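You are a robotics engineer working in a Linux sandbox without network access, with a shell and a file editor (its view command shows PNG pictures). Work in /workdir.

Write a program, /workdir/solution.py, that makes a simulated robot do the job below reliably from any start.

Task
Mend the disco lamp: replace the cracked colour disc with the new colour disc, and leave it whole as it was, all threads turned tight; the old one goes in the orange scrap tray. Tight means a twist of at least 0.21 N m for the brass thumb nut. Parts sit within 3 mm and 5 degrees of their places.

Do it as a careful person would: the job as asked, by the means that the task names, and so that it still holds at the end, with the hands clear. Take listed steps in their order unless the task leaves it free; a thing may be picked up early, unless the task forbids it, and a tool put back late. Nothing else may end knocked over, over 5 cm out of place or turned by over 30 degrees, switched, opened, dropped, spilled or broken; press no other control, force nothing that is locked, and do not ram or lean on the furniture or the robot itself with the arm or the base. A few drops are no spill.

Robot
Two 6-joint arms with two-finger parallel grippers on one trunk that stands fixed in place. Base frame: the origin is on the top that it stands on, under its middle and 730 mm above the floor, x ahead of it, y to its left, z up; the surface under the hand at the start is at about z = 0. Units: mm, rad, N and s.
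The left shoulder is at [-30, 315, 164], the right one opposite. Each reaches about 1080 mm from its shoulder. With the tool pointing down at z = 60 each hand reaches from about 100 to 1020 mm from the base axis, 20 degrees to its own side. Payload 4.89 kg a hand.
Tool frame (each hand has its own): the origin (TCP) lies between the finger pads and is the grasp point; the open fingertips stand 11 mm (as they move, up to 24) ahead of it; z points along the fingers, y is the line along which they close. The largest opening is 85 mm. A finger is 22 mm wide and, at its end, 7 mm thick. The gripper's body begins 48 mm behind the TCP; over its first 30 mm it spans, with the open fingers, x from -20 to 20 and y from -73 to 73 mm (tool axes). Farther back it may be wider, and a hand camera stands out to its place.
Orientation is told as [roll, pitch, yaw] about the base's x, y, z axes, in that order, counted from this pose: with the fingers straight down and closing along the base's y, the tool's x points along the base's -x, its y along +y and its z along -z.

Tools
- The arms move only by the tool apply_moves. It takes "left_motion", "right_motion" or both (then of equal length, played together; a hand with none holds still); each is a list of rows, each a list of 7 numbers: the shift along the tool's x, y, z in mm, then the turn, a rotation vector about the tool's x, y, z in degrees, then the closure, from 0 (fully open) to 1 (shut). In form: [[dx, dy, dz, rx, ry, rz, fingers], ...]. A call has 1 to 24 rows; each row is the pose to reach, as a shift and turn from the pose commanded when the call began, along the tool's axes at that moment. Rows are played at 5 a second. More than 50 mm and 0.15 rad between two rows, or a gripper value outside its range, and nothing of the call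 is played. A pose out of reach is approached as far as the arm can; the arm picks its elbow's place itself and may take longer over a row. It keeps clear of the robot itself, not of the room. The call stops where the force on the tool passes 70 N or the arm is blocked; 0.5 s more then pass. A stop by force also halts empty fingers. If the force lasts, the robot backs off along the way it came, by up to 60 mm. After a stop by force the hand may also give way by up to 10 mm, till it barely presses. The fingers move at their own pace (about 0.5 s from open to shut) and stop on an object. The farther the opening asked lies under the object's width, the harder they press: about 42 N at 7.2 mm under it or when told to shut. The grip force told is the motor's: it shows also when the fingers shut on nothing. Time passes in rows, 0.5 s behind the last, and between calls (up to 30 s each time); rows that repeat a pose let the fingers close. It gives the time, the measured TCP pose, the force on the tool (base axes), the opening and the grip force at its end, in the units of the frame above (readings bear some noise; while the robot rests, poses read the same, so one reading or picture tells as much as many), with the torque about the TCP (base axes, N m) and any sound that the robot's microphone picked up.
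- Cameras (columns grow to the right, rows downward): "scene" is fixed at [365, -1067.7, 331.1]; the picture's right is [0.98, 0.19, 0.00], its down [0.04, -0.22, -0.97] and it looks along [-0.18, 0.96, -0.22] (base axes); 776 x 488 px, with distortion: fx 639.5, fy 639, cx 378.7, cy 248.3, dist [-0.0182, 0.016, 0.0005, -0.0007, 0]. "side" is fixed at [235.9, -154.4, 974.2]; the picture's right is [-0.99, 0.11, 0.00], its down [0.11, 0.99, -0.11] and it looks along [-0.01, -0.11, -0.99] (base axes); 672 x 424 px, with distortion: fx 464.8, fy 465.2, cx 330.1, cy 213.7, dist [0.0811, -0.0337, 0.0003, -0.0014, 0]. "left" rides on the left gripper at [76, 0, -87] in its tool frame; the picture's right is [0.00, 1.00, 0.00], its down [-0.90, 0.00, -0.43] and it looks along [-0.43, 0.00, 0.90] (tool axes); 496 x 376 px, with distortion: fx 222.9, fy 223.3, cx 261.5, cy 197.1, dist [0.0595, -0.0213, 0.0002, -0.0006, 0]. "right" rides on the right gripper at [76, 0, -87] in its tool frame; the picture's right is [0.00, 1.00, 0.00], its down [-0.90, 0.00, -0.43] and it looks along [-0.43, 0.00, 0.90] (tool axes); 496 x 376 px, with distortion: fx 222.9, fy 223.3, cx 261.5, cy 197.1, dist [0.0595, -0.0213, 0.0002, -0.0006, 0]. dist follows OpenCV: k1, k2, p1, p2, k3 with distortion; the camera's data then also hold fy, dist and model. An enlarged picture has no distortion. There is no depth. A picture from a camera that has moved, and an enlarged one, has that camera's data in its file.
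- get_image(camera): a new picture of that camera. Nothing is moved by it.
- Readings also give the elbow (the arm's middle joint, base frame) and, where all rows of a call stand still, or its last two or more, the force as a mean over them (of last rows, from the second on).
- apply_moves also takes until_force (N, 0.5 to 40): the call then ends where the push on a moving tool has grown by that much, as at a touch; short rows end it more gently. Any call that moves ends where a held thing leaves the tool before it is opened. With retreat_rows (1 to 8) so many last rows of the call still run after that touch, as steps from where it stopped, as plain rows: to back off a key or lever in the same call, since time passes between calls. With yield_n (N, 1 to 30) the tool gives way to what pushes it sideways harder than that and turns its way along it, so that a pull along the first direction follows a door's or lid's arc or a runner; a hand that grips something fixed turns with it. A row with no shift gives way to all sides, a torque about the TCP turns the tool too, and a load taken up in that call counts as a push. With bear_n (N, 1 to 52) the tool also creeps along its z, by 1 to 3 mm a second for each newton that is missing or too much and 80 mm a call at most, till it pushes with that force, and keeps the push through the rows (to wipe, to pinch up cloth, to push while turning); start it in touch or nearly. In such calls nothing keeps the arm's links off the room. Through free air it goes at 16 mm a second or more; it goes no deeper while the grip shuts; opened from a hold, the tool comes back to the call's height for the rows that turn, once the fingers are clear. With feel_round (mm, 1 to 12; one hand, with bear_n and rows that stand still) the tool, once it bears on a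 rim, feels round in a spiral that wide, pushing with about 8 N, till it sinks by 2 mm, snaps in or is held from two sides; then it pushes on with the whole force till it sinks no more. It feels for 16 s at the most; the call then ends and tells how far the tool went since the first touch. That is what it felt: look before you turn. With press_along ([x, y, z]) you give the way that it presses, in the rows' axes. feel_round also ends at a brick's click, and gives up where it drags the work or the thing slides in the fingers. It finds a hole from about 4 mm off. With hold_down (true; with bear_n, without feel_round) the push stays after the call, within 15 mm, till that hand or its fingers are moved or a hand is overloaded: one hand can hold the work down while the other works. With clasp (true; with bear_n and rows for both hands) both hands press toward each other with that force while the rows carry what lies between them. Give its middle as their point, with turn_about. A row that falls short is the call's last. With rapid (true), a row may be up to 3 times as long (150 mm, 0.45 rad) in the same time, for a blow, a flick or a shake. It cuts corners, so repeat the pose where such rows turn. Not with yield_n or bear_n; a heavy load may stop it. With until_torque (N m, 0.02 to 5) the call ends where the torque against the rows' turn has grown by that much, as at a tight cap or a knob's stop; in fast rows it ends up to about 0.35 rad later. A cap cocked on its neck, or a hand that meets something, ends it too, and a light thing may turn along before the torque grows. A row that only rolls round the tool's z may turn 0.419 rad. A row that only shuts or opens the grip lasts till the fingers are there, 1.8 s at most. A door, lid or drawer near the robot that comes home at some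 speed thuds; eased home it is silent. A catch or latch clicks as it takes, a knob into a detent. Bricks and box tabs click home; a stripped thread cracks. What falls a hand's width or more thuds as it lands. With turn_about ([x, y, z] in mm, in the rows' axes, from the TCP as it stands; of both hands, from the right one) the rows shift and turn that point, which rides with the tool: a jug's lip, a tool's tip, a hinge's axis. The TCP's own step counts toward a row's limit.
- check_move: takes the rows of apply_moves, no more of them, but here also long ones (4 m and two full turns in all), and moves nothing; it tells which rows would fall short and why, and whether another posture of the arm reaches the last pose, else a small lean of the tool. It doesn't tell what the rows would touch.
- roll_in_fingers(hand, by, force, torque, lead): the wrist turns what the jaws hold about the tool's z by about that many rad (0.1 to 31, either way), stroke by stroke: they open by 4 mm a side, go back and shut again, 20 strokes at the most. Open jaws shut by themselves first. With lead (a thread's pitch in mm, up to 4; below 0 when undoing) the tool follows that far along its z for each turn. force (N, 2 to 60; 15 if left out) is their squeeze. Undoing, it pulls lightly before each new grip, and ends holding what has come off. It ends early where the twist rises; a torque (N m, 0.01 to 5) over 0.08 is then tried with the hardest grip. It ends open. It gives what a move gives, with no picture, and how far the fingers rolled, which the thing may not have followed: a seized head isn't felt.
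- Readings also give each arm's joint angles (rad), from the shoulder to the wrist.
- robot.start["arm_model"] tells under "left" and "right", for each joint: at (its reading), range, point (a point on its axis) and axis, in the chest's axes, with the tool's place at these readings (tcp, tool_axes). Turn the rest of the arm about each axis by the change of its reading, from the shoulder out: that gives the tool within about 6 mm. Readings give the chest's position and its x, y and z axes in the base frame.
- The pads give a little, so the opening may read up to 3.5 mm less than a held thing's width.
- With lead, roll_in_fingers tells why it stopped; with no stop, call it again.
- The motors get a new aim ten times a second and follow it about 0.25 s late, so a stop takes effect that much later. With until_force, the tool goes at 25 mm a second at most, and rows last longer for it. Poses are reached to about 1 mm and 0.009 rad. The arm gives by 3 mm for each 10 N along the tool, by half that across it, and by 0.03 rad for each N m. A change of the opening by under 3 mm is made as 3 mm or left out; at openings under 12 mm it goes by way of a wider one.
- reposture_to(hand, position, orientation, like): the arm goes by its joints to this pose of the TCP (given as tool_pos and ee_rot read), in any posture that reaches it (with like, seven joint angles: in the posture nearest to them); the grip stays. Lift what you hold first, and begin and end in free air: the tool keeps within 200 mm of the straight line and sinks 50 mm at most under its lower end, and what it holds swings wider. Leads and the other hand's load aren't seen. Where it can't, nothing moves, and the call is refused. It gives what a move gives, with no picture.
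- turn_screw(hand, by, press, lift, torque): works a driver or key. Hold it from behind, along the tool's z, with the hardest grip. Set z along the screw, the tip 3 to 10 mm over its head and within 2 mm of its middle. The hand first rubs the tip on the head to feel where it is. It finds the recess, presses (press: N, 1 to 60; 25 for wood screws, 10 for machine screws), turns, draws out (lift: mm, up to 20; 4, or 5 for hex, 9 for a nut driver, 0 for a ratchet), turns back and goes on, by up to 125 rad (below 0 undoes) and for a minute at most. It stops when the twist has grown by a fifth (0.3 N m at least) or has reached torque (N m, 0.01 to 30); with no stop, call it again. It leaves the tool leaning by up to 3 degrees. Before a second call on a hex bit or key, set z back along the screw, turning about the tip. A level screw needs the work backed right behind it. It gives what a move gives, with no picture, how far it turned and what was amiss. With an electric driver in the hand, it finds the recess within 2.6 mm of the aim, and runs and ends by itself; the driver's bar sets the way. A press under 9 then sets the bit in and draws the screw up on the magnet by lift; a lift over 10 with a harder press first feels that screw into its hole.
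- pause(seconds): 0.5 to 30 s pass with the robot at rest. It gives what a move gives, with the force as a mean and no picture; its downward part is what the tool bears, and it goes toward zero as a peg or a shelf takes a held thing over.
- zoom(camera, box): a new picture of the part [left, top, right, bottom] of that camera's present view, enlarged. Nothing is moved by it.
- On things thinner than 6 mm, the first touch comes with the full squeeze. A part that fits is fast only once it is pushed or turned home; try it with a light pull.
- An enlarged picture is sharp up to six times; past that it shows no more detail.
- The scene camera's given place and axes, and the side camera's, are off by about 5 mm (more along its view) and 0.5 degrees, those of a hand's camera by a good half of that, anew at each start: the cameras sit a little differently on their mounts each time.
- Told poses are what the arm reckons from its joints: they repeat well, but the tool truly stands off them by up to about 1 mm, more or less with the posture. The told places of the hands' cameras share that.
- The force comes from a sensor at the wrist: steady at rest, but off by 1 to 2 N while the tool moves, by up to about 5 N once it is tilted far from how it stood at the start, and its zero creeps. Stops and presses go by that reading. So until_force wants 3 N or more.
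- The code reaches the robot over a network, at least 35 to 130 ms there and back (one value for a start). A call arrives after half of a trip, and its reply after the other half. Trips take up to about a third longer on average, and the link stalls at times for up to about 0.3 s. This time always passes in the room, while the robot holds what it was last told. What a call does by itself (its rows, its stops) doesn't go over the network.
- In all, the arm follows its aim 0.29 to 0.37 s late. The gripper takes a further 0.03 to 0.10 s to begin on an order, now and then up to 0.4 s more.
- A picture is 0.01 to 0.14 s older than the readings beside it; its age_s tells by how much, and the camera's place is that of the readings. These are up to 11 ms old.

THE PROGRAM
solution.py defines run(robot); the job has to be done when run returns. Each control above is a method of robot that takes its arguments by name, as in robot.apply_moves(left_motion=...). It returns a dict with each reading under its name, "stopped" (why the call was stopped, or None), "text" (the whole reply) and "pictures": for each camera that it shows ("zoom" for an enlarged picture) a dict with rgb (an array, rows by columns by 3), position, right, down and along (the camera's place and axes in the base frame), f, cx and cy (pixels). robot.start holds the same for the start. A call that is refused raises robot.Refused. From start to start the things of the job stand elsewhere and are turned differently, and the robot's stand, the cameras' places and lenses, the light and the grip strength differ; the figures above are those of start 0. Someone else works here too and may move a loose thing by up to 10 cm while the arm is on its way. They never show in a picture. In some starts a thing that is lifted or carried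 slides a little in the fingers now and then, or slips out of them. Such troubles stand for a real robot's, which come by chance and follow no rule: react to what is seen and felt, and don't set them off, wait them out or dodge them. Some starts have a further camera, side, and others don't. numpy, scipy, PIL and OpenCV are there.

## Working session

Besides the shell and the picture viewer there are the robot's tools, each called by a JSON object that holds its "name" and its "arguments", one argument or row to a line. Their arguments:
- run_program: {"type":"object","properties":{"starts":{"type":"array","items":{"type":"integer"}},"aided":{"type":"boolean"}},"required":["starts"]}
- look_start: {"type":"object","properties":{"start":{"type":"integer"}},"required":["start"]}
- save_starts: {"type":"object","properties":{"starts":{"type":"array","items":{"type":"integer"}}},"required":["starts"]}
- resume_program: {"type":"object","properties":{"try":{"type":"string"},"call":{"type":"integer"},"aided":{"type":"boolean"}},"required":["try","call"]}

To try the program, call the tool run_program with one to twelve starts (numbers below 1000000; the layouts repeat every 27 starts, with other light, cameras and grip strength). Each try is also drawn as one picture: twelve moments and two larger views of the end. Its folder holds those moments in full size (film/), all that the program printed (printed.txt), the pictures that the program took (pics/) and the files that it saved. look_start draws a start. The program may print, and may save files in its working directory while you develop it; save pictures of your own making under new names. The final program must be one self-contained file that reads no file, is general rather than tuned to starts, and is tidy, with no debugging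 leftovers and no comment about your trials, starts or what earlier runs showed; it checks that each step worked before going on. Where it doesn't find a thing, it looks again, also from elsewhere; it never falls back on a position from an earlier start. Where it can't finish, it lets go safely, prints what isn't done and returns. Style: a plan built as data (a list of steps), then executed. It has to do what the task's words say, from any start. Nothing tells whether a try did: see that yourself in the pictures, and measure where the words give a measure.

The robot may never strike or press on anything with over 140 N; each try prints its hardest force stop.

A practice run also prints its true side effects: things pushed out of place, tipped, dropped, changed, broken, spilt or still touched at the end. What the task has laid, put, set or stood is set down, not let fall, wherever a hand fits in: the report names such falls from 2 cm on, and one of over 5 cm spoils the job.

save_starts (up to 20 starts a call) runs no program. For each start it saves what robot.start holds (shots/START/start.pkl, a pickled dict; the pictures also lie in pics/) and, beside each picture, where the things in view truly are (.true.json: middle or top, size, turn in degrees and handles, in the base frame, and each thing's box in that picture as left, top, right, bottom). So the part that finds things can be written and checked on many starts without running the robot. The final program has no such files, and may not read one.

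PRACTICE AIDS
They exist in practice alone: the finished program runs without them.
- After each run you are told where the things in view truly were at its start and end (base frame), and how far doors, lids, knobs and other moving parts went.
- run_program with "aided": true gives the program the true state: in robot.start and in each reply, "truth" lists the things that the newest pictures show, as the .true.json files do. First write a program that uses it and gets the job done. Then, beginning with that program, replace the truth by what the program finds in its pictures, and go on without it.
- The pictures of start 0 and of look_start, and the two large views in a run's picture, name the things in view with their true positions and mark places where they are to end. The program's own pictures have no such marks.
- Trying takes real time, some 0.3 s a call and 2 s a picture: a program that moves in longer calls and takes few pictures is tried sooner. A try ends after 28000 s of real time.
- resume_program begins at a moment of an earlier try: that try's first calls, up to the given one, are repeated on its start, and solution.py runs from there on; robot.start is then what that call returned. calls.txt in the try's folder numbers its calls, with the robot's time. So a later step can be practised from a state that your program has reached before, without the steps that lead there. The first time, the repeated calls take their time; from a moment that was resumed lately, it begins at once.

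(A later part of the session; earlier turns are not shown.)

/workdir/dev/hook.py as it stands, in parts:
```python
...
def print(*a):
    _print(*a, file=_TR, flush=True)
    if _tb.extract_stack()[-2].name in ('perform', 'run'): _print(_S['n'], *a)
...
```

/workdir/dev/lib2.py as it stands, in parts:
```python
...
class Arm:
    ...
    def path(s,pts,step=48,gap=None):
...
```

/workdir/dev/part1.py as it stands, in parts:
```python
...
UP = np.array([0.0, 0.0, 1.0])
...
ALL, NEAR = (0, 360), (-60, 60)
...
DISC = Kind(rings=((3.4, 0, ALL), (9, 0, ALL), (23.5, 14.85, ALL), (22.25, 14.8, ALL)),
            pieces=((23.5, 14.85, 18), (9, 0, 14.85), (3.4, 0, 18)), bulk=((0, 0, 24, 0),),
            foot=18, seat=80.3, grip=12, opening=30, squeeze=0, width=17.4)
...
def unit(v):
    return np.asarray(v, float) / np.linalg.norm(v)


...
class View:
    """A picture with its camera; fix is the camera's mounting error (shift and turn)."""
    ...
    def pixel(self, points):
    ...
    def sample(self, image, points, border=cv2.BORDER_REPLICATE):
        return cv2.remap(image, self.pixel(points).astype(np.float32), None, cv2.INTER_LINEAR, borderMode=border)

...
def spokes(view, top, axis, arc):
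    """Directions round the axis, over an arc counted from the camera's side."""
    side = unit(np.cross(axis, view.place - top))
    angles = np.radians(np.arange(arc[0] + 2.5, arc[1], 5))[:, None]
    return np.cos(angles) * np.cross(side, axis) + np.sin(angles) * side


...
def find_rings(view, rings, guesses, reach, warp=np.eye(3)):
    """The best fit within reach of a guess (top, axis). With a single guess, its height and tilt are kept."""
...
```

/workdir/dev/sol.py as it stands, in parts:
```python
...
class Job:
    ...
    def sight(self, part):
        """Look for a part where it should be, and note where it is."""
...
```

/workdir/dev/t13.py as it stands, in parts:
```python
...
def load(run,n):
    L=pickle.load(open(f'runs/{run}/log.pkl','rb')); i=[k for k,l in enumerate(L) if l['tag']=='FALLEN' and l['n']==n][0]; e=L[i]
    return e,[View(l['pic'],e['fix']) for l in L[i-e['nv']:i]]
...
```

View /workdir/pics/m2.png

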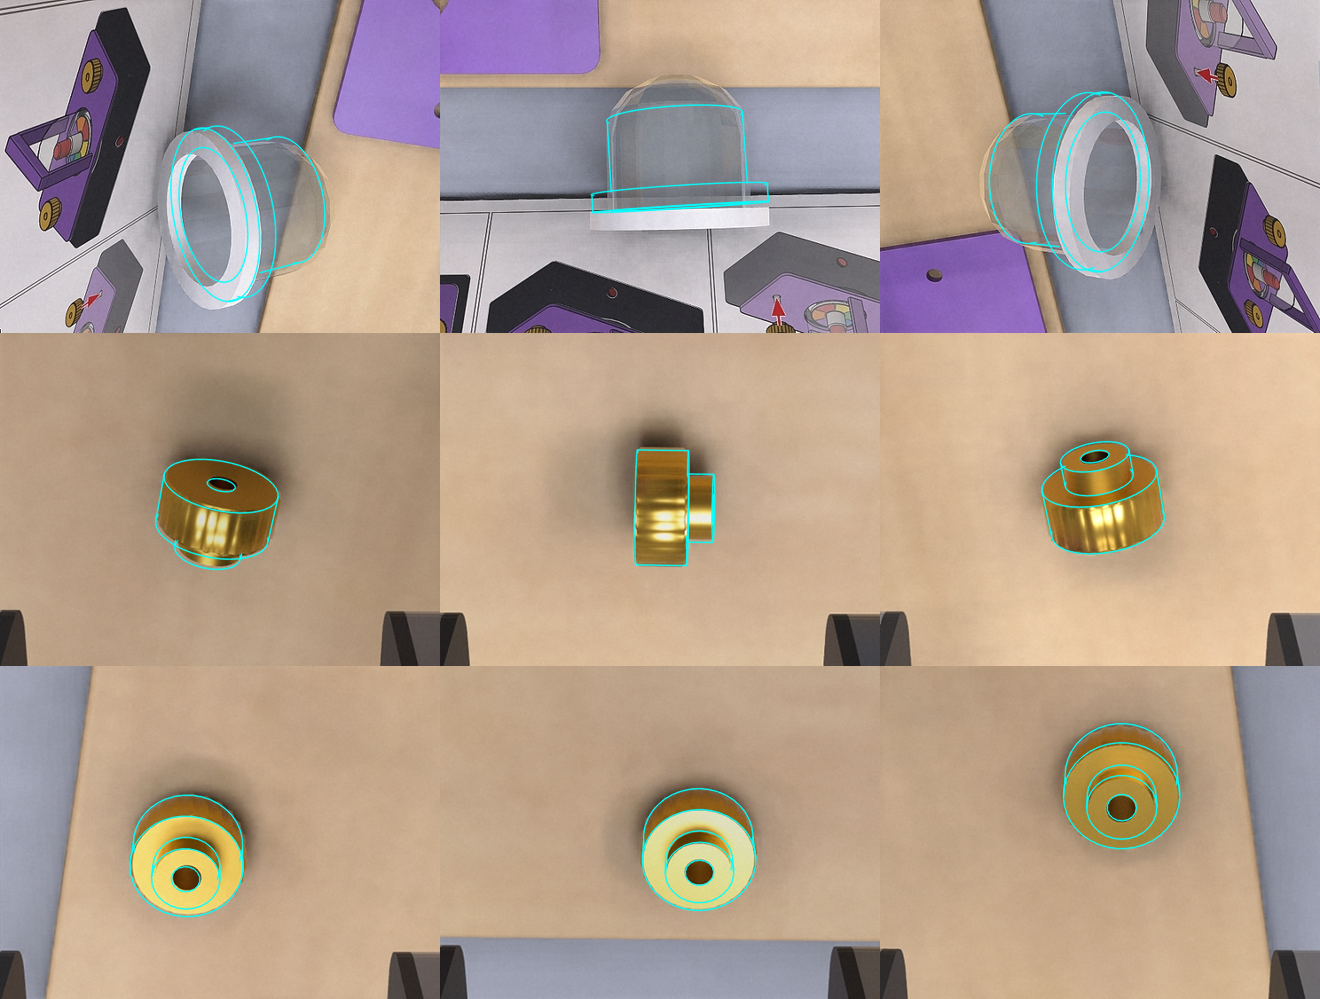

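View /workdir/pics/m1.png

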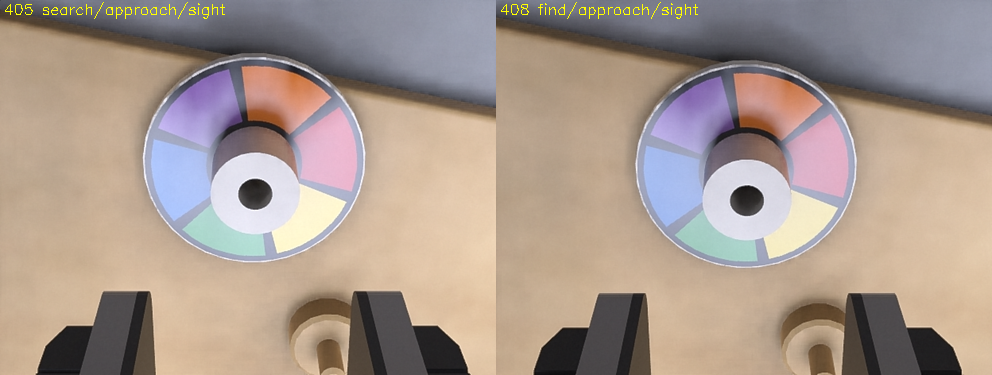

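```bash
cd /workdir && awk '($1+0)>=343 && ($1+0)<=354' runs/018_start32/trace.txt | cut -c1-250; cat > dev/t14.py <<'EOF'
import sys,pickle,glob; sys.path.insert(0,'dev')
import part1; from part1 import *
np.set_printoptions(precision=2,suppress=True,linewidth=200)
# dataset of sight() pictures with truth
D=[]
for d in sorted(glob.glob('runs/01[678]_*')):
    for l in pickle.load(open(d+'/log.pkl','rb')):
        if l['tag'].endswith('sight') and l['pic']['f']>300 and l.get('truth') is not None:
            D.append(dict(run=d[5:],**l))
print(len(D))
S=[]
for l in D:
    v=View(l['pic'],l['fix'])
    for t in l['truth']:
        if 'colour disc' in t['name'] and t['tilt']<1:
            top=np.r_[t['centre'][:2],t['foot_top_z'][1]]
            px=v.pixel(top)
            if np.linalg.norm(px-[248,188])<60 and abs(l['p'][2]-top[2]-72)<4:
                S.append((l,top,t['name']))
print(len(S)); pickle.dump(S,open('dev/discs.pkl','wb'))
EOF
python3 dev/t14.py; cat > dev/t15.py <<'EOF'
import sys,pickle; sys.path.insert(0,'dev')
import part1; from part1 import *
np.set_printoptions(precision=2,suppress=True,linewidth=200)
S=pickle.load(open('dev/discs.pkl','rb'))
last=[]
_sp=np.split
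def sp(a,b):
    r=_sp(a,b); last[:]=[x.mean() for x in r]; return r
np.split=sp
R=[]
for l,top,name in S:
    v=View(l['pic'],l['fix']); top=top.copy(); top[2]={80:80.3}.get(top[2],top[2])
    f=find_rings(v,DISC.rings,[(top,UP)],6); R.append((f.share,l['run'],l['n'],name[:3],top[2],np.array(last)))
R.sort(key=lambda r:r[0])
for r in R[:25]: print('%.2f'%r[0],*r[1:])
print(np.median([r[5] for r in R],0))
EOF
python3 dev/t15.py
```

```text
343 863s unscrew [ 310.7 -311.4  103.1] [  0.   0. 160.] F [0.  0.2 0.1] T -0.02 w 25.8 stopped in row 4 (right hand): the force on the tool changed by as muc
344 864s unscrew [ 310.7 -311.4  103.1] [  0.   0. 160.] F [0.2 0.3 0. ] T -0.02 w 25.8
345 868s unscrew [ 310.7 -311.8  102.8] [   0.    0. -172.] F [0.6 0.1 0.2] T 0.0 w 35.3
346 870s survey/travel [ 309.6 -306.1  340.6] [  0.   0. 180.] F [ 0.3 -0.1  0.3] T -0.02 w 35.3 right hand out of reach, approached as far as the arm can: row 8 (row 
347 871s let_go [ 309.6 -306.1  340.6] [  0.   0. 180.] F [ 0.1 -0.2 -0.1] T -0.01 w 45.2
348 872s let_go [ 309.6 -306.1  340.6] [  0.   0. 180.] F [ 0.3  0.2 -0.1] T -0.01 w 45.2
349 874s let_go [ 309.4 -305.8  340.4] [ 0.  0. -5.] F [ 0.4  0.2 -0.1] T -0.01 w 45.2
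350 877s survey/travel [ 303.3 -213.4  339.8] [ 0.  0. 51.] F [0.3 0.3 0.2] T 0.01 w 45.2
     351 block lamp [ 258.92 -269.77   54.  ] -39.0 c0.72
     351 block orange [ 405.92 -414.77   22.  ] 50.0 c0.66
352 879s let_go [ 303.3 -213.4  339.8] [ 0.  0. 51.] F [0.1 0.1 0. ] T 0.0 w 55.1
353 880s let_go [ 303.3 -213.4  339.8] [ 0.  0. 51.] F [0.5 0.  0.6] T 0.01 w 55.1
354 881s let_go [ 303.3 -213.4  339.8] [ 0.  0. 15.] F [0.1 0.4 0.4] T -0.01 w 55.1
1074
195
0.04 018_start36 379 cra 80.3 [0.72 0.89 0.   0.79]
0.04 018_start36 482 cra 31.0 [1.   0.89 0.   0.76]
0.05 018_start36 382 cra 80.3 [0.67 0.89 0.01 0.81]
0.10 016_start29 234 new 80.3 [0.03 0.46 0.46 0.67]
0.18 017_start58 149 cra 80.3 [0.71 0.88 0.06 0.79]
0.19 017_start42 234 new 80.3 [0.07 0.46 0.32 0.61]
0.22 017_start39 149 cra 80.3 [0.65 0.9  0.07 0.81]
0.25 016_start28 149 cra 80.3 [0.64 0.9  0.08 0.78]
0.25 018_start38 327 cra 80.3 [0.68 0.88 0.08 0.75]
0.25 016_start32 149 cra 80.3 [0.68 0.92 0.08 0.81]
0.25 016_start38 149 cra 80.3 [0.75 0.88 0.08 0.81]
0.28 018_start30 153 cra 80.3 [0.68 0.88 0.1  0.71]
0.28 017_start41 149 cra 80.3 [0.64 0.82 0.1  0.82]
0.28 017_start54 149 cra 80.3 [0.65 0.86 0.1  0.78]
0.28 016_start40 149 cra 80.3 [0.65 0.9  0.1  0.81]
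0.28 017_start66 149 cra 80.3 [0.69 0.89 0.1  0.82]
0.31 016_start31 149 cra 80.3 [0.62 0.88 0.11 0.81]
0.31 016_start30 149 cra 80.3 [0.71 0.89 0.11 0.74]
0.31 017_start61 149 cra 80.3 [0.68 0.86 0.11 0.81]
0.31 017_start62 149 cra 80.3 [0.68 0.9  0.11 0.82]
0.31 018_start30 156 cra 80.3 [0.71 0.89 0.11 0.81]
0.32 017_start64 149 cra 80.3 [0.74 0.9  0.11 0.82]
0.34 016_start33 149 cra 80.3 [0.68 0.85 0.12 0.82]
0.34 016_start36 149 cra 80.3 [0.65 0.92 0.12 0.82]
0.34 017_start55 149 cra 80.3 [0.68 0.93 0.12 0.81]
[1.   0.96 0.54 0.82]
```

```bash
cd /workdir && cat > dev/t16.py <<'EOF'
import sys,pickle; sys.path.insert(0,'dev')
import part1; from part1 import *
np.set_printoptions(precision=2,suppress=True,linewidth=220)
S=pickle.load(open('dev/discs.pkl','rb'))
R3=((3.4,0,ALL),(9,0,ALL),(22.25,14.8,ALL))
res={}; strips=[]
for k,(l,top,name) in enumerate(S):
    v=View(l['pic'],l['fix']); top=top.copy(); top[2]={80:80.3}.get(top[2],top[2])
    f=find_rings(v,R3,[(top,UP)],6); key=(name[:3],top[2]); res.setdefault(key,[]).append((f.share,l['run'],l['n']))
    if len(res[key])<3 or (l['run'],l['n'])==('018_start36',408):
        w=spokes(v,f.top,UP,ALL); a=np.radians(np.arange(0,360,0.5))[:,None]; side=unit(np.cross(UP,v.place-f.top)); w=np.cos(a)*np.cross(side,UP)+np.sin(a)*side
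        r=np.arange(20,26,0.07); P=f.top-14.8*UP+r[:,None,None]*w[None]
        im=v.sample(v.picture['rgb'],P)[...,::-1].copy(); cv2.putText(im,f"{key} {l['run']} {l['n']}",(2,12),0,0.4,(0,255,255),1)
        for rr in (22.25,23.5): im[int((rr-20)/0.07),::12]=(0,0,255)
        strips.append(im)
for k,r in res.items(): r.sort(); print(k,len(r),[(round(s,2),a,b) for s,a,b in r[:4]],'median',np.median([x[0] for x in r]))
h=(len(strips)+1)//2; strips+= [strips[0]*0]*(2*h-len(strips))
cv2.imwrite('pics/m1.png',np.hstack([np.vstack(strips[:h]),np.vstack(strips[h:])]))
EOF
python3 dev/t16.py
```

```text
('cra', np.float64(80.3)) 36 [(np.float64(0.75), '018_start38', 324), (np.float64(0.75), '017_start41', 149), (np.float64(0.75), '018_start30', 153), (np.float64(0.75), '016_start35', 149)] median 0.7868784683431564
('cra', np.float64(31.0)) 82 [(np.float64(0.86), '017_start42', 167), (np.float64(0.86), '016_start29', 162), (np.float64(0.87), '017_start42', 392), (np.float64(0.87), '017_start54', 426)] median 0.9090350338045483
('new', np.float64(27.0)) 47 [(np.float64(0.9), '018_start29', 721), (np.float64(0.9), '018_start29', 895), (np.float64(0.91), '018_start29', 552), (np.float64(0.91), '018_start29', 382)] median 0.9705882352941176
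('new', np.float64(80.3)) 29 [(np.float64(0.21), '016_start29', 234), (np.float64(0.27), '017_start42', 234), (np.float64(0.67), '017_start61', 189), (np.float64(0.67), '016_start37', 204)] median 0.8075478783327075
('new', np.float64(31.0)) 1 [(np.float64(0.97), '018_start36', 1128)] median 0.9661855670103092
```

View /workdir/pics/m1.png

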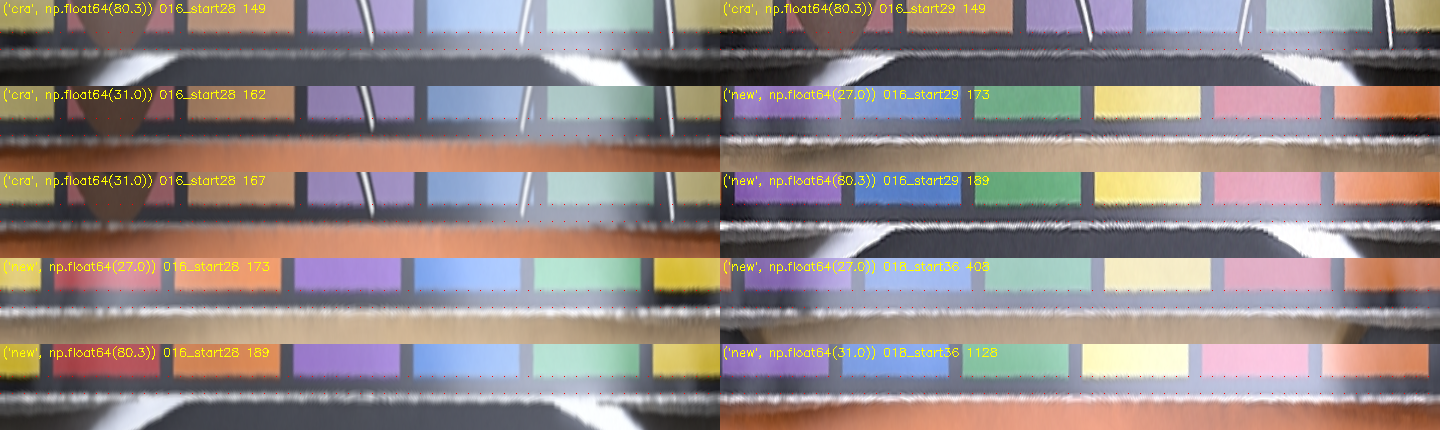

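```bash
cd /workdir && wc -l dev/part1.py dev/part2.py && cat dev/part1.py
```

```text
  409 dev/part1.py
  732 dev/part2.py
 1141 total
"""Mends the disco lamp: takes it apart down to the cracked disc, scraps that and builds it up with the new one.

Lengths are in mm and angles in degrees. The lamp's own frame has its origin on the table under the spindle,
x through the two studs and y away from the robot.
"""
from collections import namedtuple
from dataclasses import dataclass, field
from functools import cached_property

import cv2
import numpy as np
from scipy.optimize import least_squares
from scipy.spatial.transform import Rotation

PLAN = [
    ("find_lamp",),
    ("calibrate",),
    ("unscrew", "right nut"),
    ("set_aside", "right nut"),
    ("unscrew", "left nut"),
    ("set_aside", "left nut"),
    ("set_aside", "guard"),
    ("set_aside", "dome"),
    ("set_aside", "cap"),
    ("scrap", "cracked disc"),
    ("fit", "new disc"),
    ("fit", "cap"),
    ("fit", "dome"),
    ("fit", "guard"),
    ("fit", "left nut"),
    ("tighten", "left nut"),
    ("fit", "right nut"),
    ("tighten", "right nut"),
    ("scrap", "cracked disc"),
    ("inspect",),
]
TRIES = 5

UP = np.array([0.0, 0.0, 1.0])
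DOWN = np.diag([-1.0, 1.0, -1.0])       # the tool's axes at roll, pitch and yaw 0
ALL, NEAR = (0, 360), (-60, 60)


@dataclass(frozen=True)
class Kind:
    """A sort of part. Its heights count from its top, which is the face that the camera measures."""

    rings: tuple        # its round edges: radius, depth under the top, arc that shows (0 is the camera's side)
    pieces: tuple       # its cylinders and bores, the widest first: radius, depths of the upper and the lower end
    bulk: tuple         # its blocks, the widest first: half length, half width, rounding, height
    foot: float         # depth of its foot
    seat: float         # height of its top on the whole lamp
    grip: float         # height of the TCP when it is held
    opening: float      # opening that passes over it
    squeeze: float      # opening asked to hold it
    width: float        # opening read while it is held
    oval: float = 0     # share by which the grip narrows it
    proud: float = 0    # how far over its seat it rests before it is screwed down
    press: float = 0    # force (N) that snaps it home


NUT = Kind(rings=((3.33, 0, ALL), (13.2, 0, ALL)),
           pieces=((13.5, 0, 12), (8, 12, 18), (3.33, 0, 18)), bulk=((0, 0, 14, 0),),
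           foot=18, seat=83, grip=14, opening=37, squeeze=18, width=27, proud=6)
GUARD = Kind(rings=((4, 0, ALL),),
             pieces=(), bulk=((86, 46, 0, 0), (7, 46, 0, 74)),
             foot=4, seat=65, grip=82, opening=32, squeeze=0, width=14)
DOME = Kind(rings=((36, 0, ALL), (26.6, 0, ALL)),
            pieces=((36, 0, 7.2), (28, -30, 7.2)), bulk=((0, 0, 36, 0), (0, 0, 30, 55)),
            foot=7.2, seat=61.2, grip=25, opening=82, squeeze=50, width=56.5, oval=0.032)
CAP = Kind(rings=((6, 0, ALL), (7.5, 1.55, ALL), (7.5, 16, NEAR)),
           pieces=((7.5, 1.55, 16), (6, 0, 8), (3.2, 8, 16)), bulk=((0, 0, 8, 0),),
           foot=16, seat=96.8, grip=11, opening=30, squeeze=0, width=15, press=20)
DISC = Kind(rings=((3.4, 0, ALL), (9, 0, ALL), (23.5, 14.85, ALL), (22.25, 14.8, ALL)),
            pieces=((23.5, 14.85, 18), (9, 0, 14.85), (3.4, 0, 18)), bulk=((0, 0, 24, 0),),
            foot=18, seat=80.3, grip=12, opening=30, squeeze=0, width=17.4)

STUD_RINGS = ((2, 0, ALL),)
STUD_X, STUD_TOP, SPINDLE_TOP = 68, 77, 91
HOUSING, TRAY, BOARD = (95, 55, 54), (55, 55, 31), (280, 120, 9)    # half length, half width, height
TRAY_FLOOR = 13

# Each part's kind, its x on the lamp, and where beside the lamp it is best set aside.
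PARTS = {
    "right nut": (NUT, STUD_X, (195, 125)),
    "left nut": (NUT, -STUD_X, (-150, 140)),
    "guard": (GUARD, 0, (-20, 116)),
    "dome": (DOME, 0, (122, 118)),
    "cap": (CAP, 0, (250, 125)),
    "cracked disc": (DISC, 0, (-220, 130)),
    "new disc": (DISC, 0, (-160, 80)),
}

HOVER = 60          # height over a grip from which the hand looks, and at which a lifted part is free
PINCH = 18          # how far ahead of the TCP the pads hold a part
SEEN, KNOWN, CLEAR = 0.42, 0.62, 0.85   # shares of its edges that show a part: where expected, elsewhere, exactly
FALLEN = 0.55       # share of its outline that shows a toppled part
FULL = 85           # the largest opening
STROKE = 166        # the wrist rolls this far to either side
LEAN = 36           # the hand leans this far at most
PITCH = 1.0
TIGHT = 0.38        # twist (N m) to which the nuts are turned, safely over the 0.21 asked


class Mishap(Exception):
    """A step did not work."""


# Geometry

def unit(v):
    return np.asarray(v, float) / np.linalg.norm(v)


def about(axis, degrees):
    return Rotation.from_euler(axis, degrees, degrees=True).as_matrix()


def swing(a, b):
    """The least rotation that takes direction a to direction b."""
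    n = np.cross(a, b)
    size = np.linalg.norm(n)
    return Rotation.from_rotvec(n / max(size, 1e-12) * np.arctan2(size, a @ b)).as_matrix()


def angle(a, b):
    return np.degrees(np.arctan2(np.linalg.norm(np.cross(a, b)), a @ b))


def apart(a, b):
    """The distance seen from above."""
    return np.linalg.norm((a - b)[..., :2], axis=-1)


def heading(v):
    return np.degrees(np.arctan2(v[1], v[0]))


def facing(yaw):
    """The tool's axes when it points down at a thing with this yaw and closes along that thing's x."""
    return about("z", yaw + 90) @ DOWN


def grid(middle, axes, half, step):
    """A square of points about middle, along the first two of the axes."""
    line = np.arange(-round(half / step), round(half / step) + 1) * step
    return middle + line[None, :, None] * axes[:, 0] + line[:, None, None] * axes[:, 1]


def between(start, end, step):
    """Evenly spaced poses (position, axes) that lead from start to end."""
    turn = Rotation.from_matrix(start[1].T @ end[1]).as_rotvec()
    count = max(1, int(np.ceil(max(np.linalg.norm(end[0] - start[0]) / step, np.linalg.norm(turn) / 0.14))))
    return [(start[0] + share * (end[0] - start[0]), start[1] @ Rotation.from_rotvec(share * turn).as_matrix())
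            for share in np.arange(1, count + 1) / count]


@dataclass
class Block:
    """An upright box with rounded corners, placed by the middle of its top."""

    top: np.ndarray
    yaw: float
    half: tuple
    rounding: float = 0

    def at(self, x, y, z):
        """A point given from the table under the block's middle."""
        return self.top * [1, 1, 0] + about("z", self.yaw) @ [x, y, z]

    def outside(self, points):
        """How far the points lie outside it, seen from above; below 0 inside."""
        over = abs(((points - self.top) @ about("z", self.yaw))[..., :2]) - self.half
        return np.linalg.norm(np.maximum(over, 0), axis=-1) + np.minimum(over.max(-1), 0) - self.rounding


def headroom(points, blocks, margin):
    """The least height of the points over the blocks that they come within margin of."""
    return min((np.min(points[block.outside(points) < margin, 2] - block.top[2], initial=np.inf)
                for block in blocks), default=np.inf)


# Seeing

Fit = namedtuple("Fit", "top axis share")


class View:
    """A picture with its camera; fix is the camera's mounting error (shift and turn)."""

    def __init__(self, picture, fix=np.zeros(6)):
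        self.picture = picture
        self.focal = np.array([picture["f"], picture.get("fy", picture["f"])])
        self.middle = np.array([picture["cx"], picture["cy"]])
        self.dist = picture.get("dist", [0] * 5)
        axes = Rotation.from_matrix(np.column_stack([picture[k] for k in ("right", "down", "along")]))
        self.place = picture["position"] + axes.apply(fix[:3])
        self.axes = (axes * Rotation.from_rotvec(fix[3:])).as_matrix()

    def scale(self, point):
        """Pixels to a mm at the point."""
        return self.focal[0] / max((point - self.place) @ self.axes[:, 2], 1)

    def pixel(self, points):
        q = (points - self.place) @ self.axes
        x, y = (np.clip(q[..., i] / np.maximum(q[..., 2], 1e-3), -1.6, 1.6) for i in (0, 1))
        k1, k2, p1, p2, k3 = self.dist
        r = x * x + y * y
        grow = 1 + r * (k1 + r * (k2 + r * k3))
        bent = [x * grow + 2 * p1 * x * y + p2 * (r + 2 * x * x), y * grow + p1 * (r + 2 * y * y) + 2 * p2 * x * y]
        return np.stack(bent, -1) * self.focal + self.middle

    def sample(self, image, points, border=cv2.BORDER_REPLICATE):
        return cv2.remap(image, self.pixel(points).astype(np.float32), None, cv2.INTER_LINEAR, borderMode=border)

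    @cached_property
    def tones(self):
        """The picture on a scale that shows edges in shade as well as in light."""
        return cv2.GaussianBlur(np.log(self.picture["rgb"].astype(np.float32) + 25), (0, 0), 1.0)

    def colour(self, name):
        """How much, from 0 to 1, each pixel has a colour."""
        rgb = cv2.GaussianBlur(self.picture["rgb"].astype(np.float32) / 255, (0, 0), 0.7)
        hue, strength, light = cv2.split(cv2.cvtColor(rgb, cv2.COLOR_RGB2HSV))
        if name == "lamp":
            return np.maximum(np.clip((0.7 - light) / 0.3, 0, 1), self.colour("purple"))
        middle, spread, full = {"purple": (270, 25, 0.3), "orange": (25, 18, 0.65), "wood": (40, 35, 0.15)}[name]
        near = np.exp(-(((hue - middle + 180) % 360 - 180) / spread) ** 2)
        return near * np.clip(strength / full, 0, 1) ** 2 * np.clip(light / 0.3, 0, 1)


def find_block(views, colour, layers, middle, reach, yaws, step=2):
    """Where level rectangles (half length, half width, height) stand out best in a colour: block and contrast."""
    rim = 12
    size = np.hypot(*layers[0][:2]) + 2 * rim
    patch, n = grid(np.zeros(3), np.eye(3), size, step), round(size / step)
    score = 0
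    for length, width, height in layers:
        points = grid(middle * [1, 1, 0] + height * UP, np.eye(3), reach + n * step, step)
        flat = sum(view.sample(view.colour(colour), points, cv2.BORDER_CONSTANT) for view in views)
        maps = []
        for yaw in yaws:
            outside = Block(np.zeros(3), yaw, (length, width)).outside(patch)
            inside, around = (outside < 0) & (outside > -3 * rim), (outside >= 0) & (outside < rim)
            maps.append(cv2.filter2D(flat, -1, inside / inside.sum() - around / around.sum())[n:-n, n:-n])
        score = score + np.array(maps) / len(layers)
    k, i, j = np.unravel_index(score.argmax(), score.shape)
    return Block(points[n + i, n + j] * [1, 1, 0] + layers[0][2] * UP, yaws[k], layers[0][:2]), score.max()


def roughness(image):
    return np.linalg.norm(cv2.morphologyEx(image, cv2.MORPH_GRADIENT, np.ones((3, 3))), axis=2)


def spokes(view, top, axis, arc):
    """Directions round the axis, over an arc counted from the camera's side."""
    side = unit(np.cross(axis, view.place - top))
    angles = np.radians(np.arange(arc[0] + 2.5, arc[1], 5))[:, None]
    return np.cos(angles) * np.cross(side, axis) + np.sin(angles) * side


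def slopes(view, points):
    """The picture laid on a grid of points, as the products xx, xy and yy of its slopes."""
    flat = cv2.GaussianBlur(view.sample(view.tones, points), (0, 0), 1.0)
    gx, gy = cv2.Sobel(flat, -1, 1, 0), cv2.Sobel(flat, -1, 0, 1)
    return np.array([gx * gx, gx * gy, gy * gy]).sum(3)


def edge_score(xx, xy, yy, x, y):
    """How clearly, from 0 to 1, an edge runs across the direction (x, y)."""
    across = np.sqrt(abs(xx * x * x + 2 * xy * x * y + yy * y * y))
    along = np.sqrt(abs(xx + yy - across * across))
    return np.maximum(across - along, 0) / (across + 0.3)


def ring_scores(view, rings, top, axis, reach, step, warp=np.eye(3)):
    """Places within reach of top, and how well the picture's edges follow the rings at each."""
    axes, n = swing(UP, axis), round(reach / step)
    score = np.zeros((2 * n + 1, 2 * n + 1))
    for radius, under, arc in rings:
        flat = slopes(view, grid(top - under * axis, warp @ axes, reach + radius + 2 * step, step))
        for x, y, _ in spokes(view, top, axis, arc)[::2] @ axes:
            i, j = (flat.shape[1] // 2 - n + round(radius * d / step) for d in (y, x))
            score += edge_score(*flat[:, i:i + 2 * n + 1, j:j + 2 * n + 1], x, y)
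    return grid(top, warp @ axes, reach, step).reshape(-1, 3), score.ravel()


def fit_rings(view, rings, top, axis, loose, warp):
    """Draw coaxial rings onto the edges next to them; if loose, their height and tilt give as well."""
    axes, scale = swing(UP, axis), view.scale(top)
    ways = [spokes(view, top, axis, arc) for _, _, arc in rings]
    shape = np.vstack([radius * way @ warp - under * axis for (radius, under, _), way in zip(rings, ways)])
    tangents = np.cross(axis, np.vstack(ways))
    near = max(0.18, 0.8 / scale)

    def pose(x):
        tilt = Rotation.from_rotvec(axes[:, :2] @ x[3:] * 4 * loose, degrees=True)
        return top + axes @ (x[:3] * [1, 1, 3 * loose]), tilt.as_matrix()

    def outline(x, shift=0):
        place, turn = pose(x)
        return view.pixel(place + (shape + shift) @ turn.T)

    def misses(x):
        return clear * np.sum((outline(x) - edges) * normal, axis=1) / scale

    x = np.zeros(5)
    for span in (0.8, 0.6, 0.5, 0.4, 0.3):
        at = outline(x)
        normal = (outline(x, 0.1 * tangents) - at)[:, ::-1] * [1, -1]
        normal /= np.linalg.norm(normal, axis=1, keepdims=True) + 1e-9
        offsets = np.linspace(-1, 1, 41) * max(span * scale, 3)
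        line = at[:, None] + offsets[:, None] * normal[:, None]
        ahead, behind = (cv2.remap(view.tones, (line + s * normal[:, None]).astype(np.float32), None, cv2.INTER_CUBIC,
                                   borderMode=cv2.BORDER_REPLICATE) for s in (1, -1))
        slope = np.linalg.norm(ahead - behind, axis=2)
        best = slope.argmax(1)
        edges = at + offsets[best, None] * normal
        clear = (best > 0) & (best < 40) & (slope.max(1) > 0.02)
        x = least_squares(lambda x: np.r_[misses(x), x[2:] * near], x, loss="cauchy", f_scale=max(near, span / 4)).x
    place, turn = pose(x)
    met = np.split(clear & (abs(misses(x)) < near), np.cumsum([len(way) for way in ways])[:-1])
    return Fit(place, turn @ axis, 1 / np.mean([1 / max(ring.mean(), 0.01) for ring in met]))


def find_rings(view, rings, guesses, reach, warp=np.eye(3)):
    """The best fit within reach of a guess (top, axis). With a single guess, its height and tilt are kept."""
    hits = []
    for top, axis in guesses:
        places, score = ring_scores(view, rings, top, axis, reach, min(0.4, rings[0][0] / 10), warp)
        hits.append((score.max(), places[score.argmax()], axis))
    hits.sort(key=lambda hit: -hit[0])
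    fits = [fit_rings(view, rings, top, axis, len(guesses) > 1, warp) for _, top, axis in hits[:4]]
    return max(fits, key=lambda fit: fit.share)


def measure(view, rings, top, axis, others, reach, warp=np.eye(3)):
    """Fit rings at the height and tilt expected, unless the picture speaks for those of another guess."""
    kept = find_rings(view, rings, [(top, axis)], reach, warp)
    if kept.share >= CLEAR:
        return kept
    free = find_rings(view, rings, others, reach, warp)
    if kept.share >= free.share or (np.linalg.norm(free.top - kept.top) < 1.5 and angle(free.axis, kept.axis) < 2):
        return kept._replace(share=max(kept.share, free.share))
    return free


def change_scores(view, earlier, top, size, reach):
    """Places within reach of top, and how much it looks as if a thing of a size had come there since earlier."""
    places = grid(top, np.eye(3), reach, 2)
    now, before = (v.sample(v.tones, places) for v in (view, earlier))
    change = now - before - np.median(now - before, axis=(0, 1))
    score = np.linalg.norm(change, axis=2) + roughness(now) - roughness(before)
    return places.reshape(-1, 3), cv2.GaussianBlur(score, (0, 0), size / 3).ravel()


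def lying(pieces, ground, axis):
    """The top of a round part that lies on a point of the ground with its axis at any tilt."""
    drop = max(radius * np.hypot(*axis[:2]) + depth * axis[2] for radius, *ends in pieces for depth in ends)
    return ground + np.mean(pieces[0][1:]) * axis * [1, 1, 0] + drop * UP


def contour(pieces, eye):
    """The short strokes (start, end) of a round part's rims and flanks that show from a point in its own frame."""
    lines = []
    for radius, upper, lower in pieces:
        turns = np.linspace(0, 2 * np.pi, int(12 + 2 * radius))
        rim = radius * np.c_[np.cos(turns), np.sin(turns), 0 * turns]
        flank, depths = radius * unit(np.cross(eye, UP)), np.linspace(upper, lower, int((lower - upper) / 2) + 2)
        lines += [rim - upper * UP, rim - lower * UP] + [side * flank - depths[:, None] * UP for side in (1, -1)]
    strokes = np.concatenate([np.stack([line[:-1], line[1:]], 1) for line in lines])
    rays = strokes.mean(1)[:, None] + np.geomspace(0.5, 4 * pieces[0][0], 24)[:, None] * unit(eye)
    out, depth = np.hypot(rays[..., 0], rays[..., 1]), -rays[..., 2]
    hidden = [(out < radius - 0.3) & (depth > upper + 0.1) & (depth < lower - 0.1) for radius, upper, lower in pieces]
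    return strokes[~np.any(hidden, axis=(0, 2))]


def find_fallen(views, pieces, ground, reach):
    """How a round part lies, at whatever tilt, within reach of a point on the ground."""
    size, step = pieces[0][0], 0.35 + pieces[0][0] / 60
    middle = ground + 0.8 * size * UP
    n, half = round(reach / step), round((reach + 2.2 * size) / step)
    ways = np.arange(12) * np.pi / 12
    windows = []
    for view in views:
        flat = slopes(view, grid(middle, np.eye(3), half * step, step))
        maps = [cv2.blur(cv2.dilate(edge_score(*flat, np.cos(way), np.sin(way)), None), (3, 3)) for way in ways]
        windows.append(np.lib.stride_tricks.sliding_window_view(np.array(maps), (2 * n + 1, 2 * n + 1), (1, 2)))

    def trial(tilt, turn):
        axes = about("yz", [tilt, turn])
        axis = axes[:, 2]
        top = lying(pieces, ground, axis)
        met = total = 0
        for view, window in zip(views, windows):
            rays = top + contour(pieces, (view.place - top) @ axes) @ axes.T - view.place
            flat = (view.place - middle + rays * (middle - view.place)[2] / rays[..., 2:])[..., :2] / step
            (dx, dy), (j, i) = (flat[:, 1] - flat[:, 0]).T, np.rint(flat.mean(1)).astype(int).T + half - n
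            way = np.rint(np.arctan2(dx, -dy) / ways[1]).astype(int) % 12
            met = met + np.tensordot(np.hypot(dx, dy), window[way, i, j], 1)
            total += np.hypot(dx, dy).sum()
        i, j = np.unravel_index(met.argmax(), met.shape)
        return met.max() - 0.3 * total, tilt, turn, Fit(top + step * np.r_[j - n, i - n, 0], axis, met.max() / total)

    rough = [trial(tilt, turn) for tilt in range(0, 181, 15)
             for turn in np.linspace(0, 360, round(24 * np.sin(np.radians(tilt))) or 1, endpoint=False)]
    rough.sort(key=lambda hit: -hit[0])
    fine = [trial(tilt + a, turn + b) for _, tilt, turn, _ in rough[:6] for a in (-5, 0, 5) for b in (-6, 0, 6)]
    return max(fine, key=lambda hit: hit[0])[3]
```

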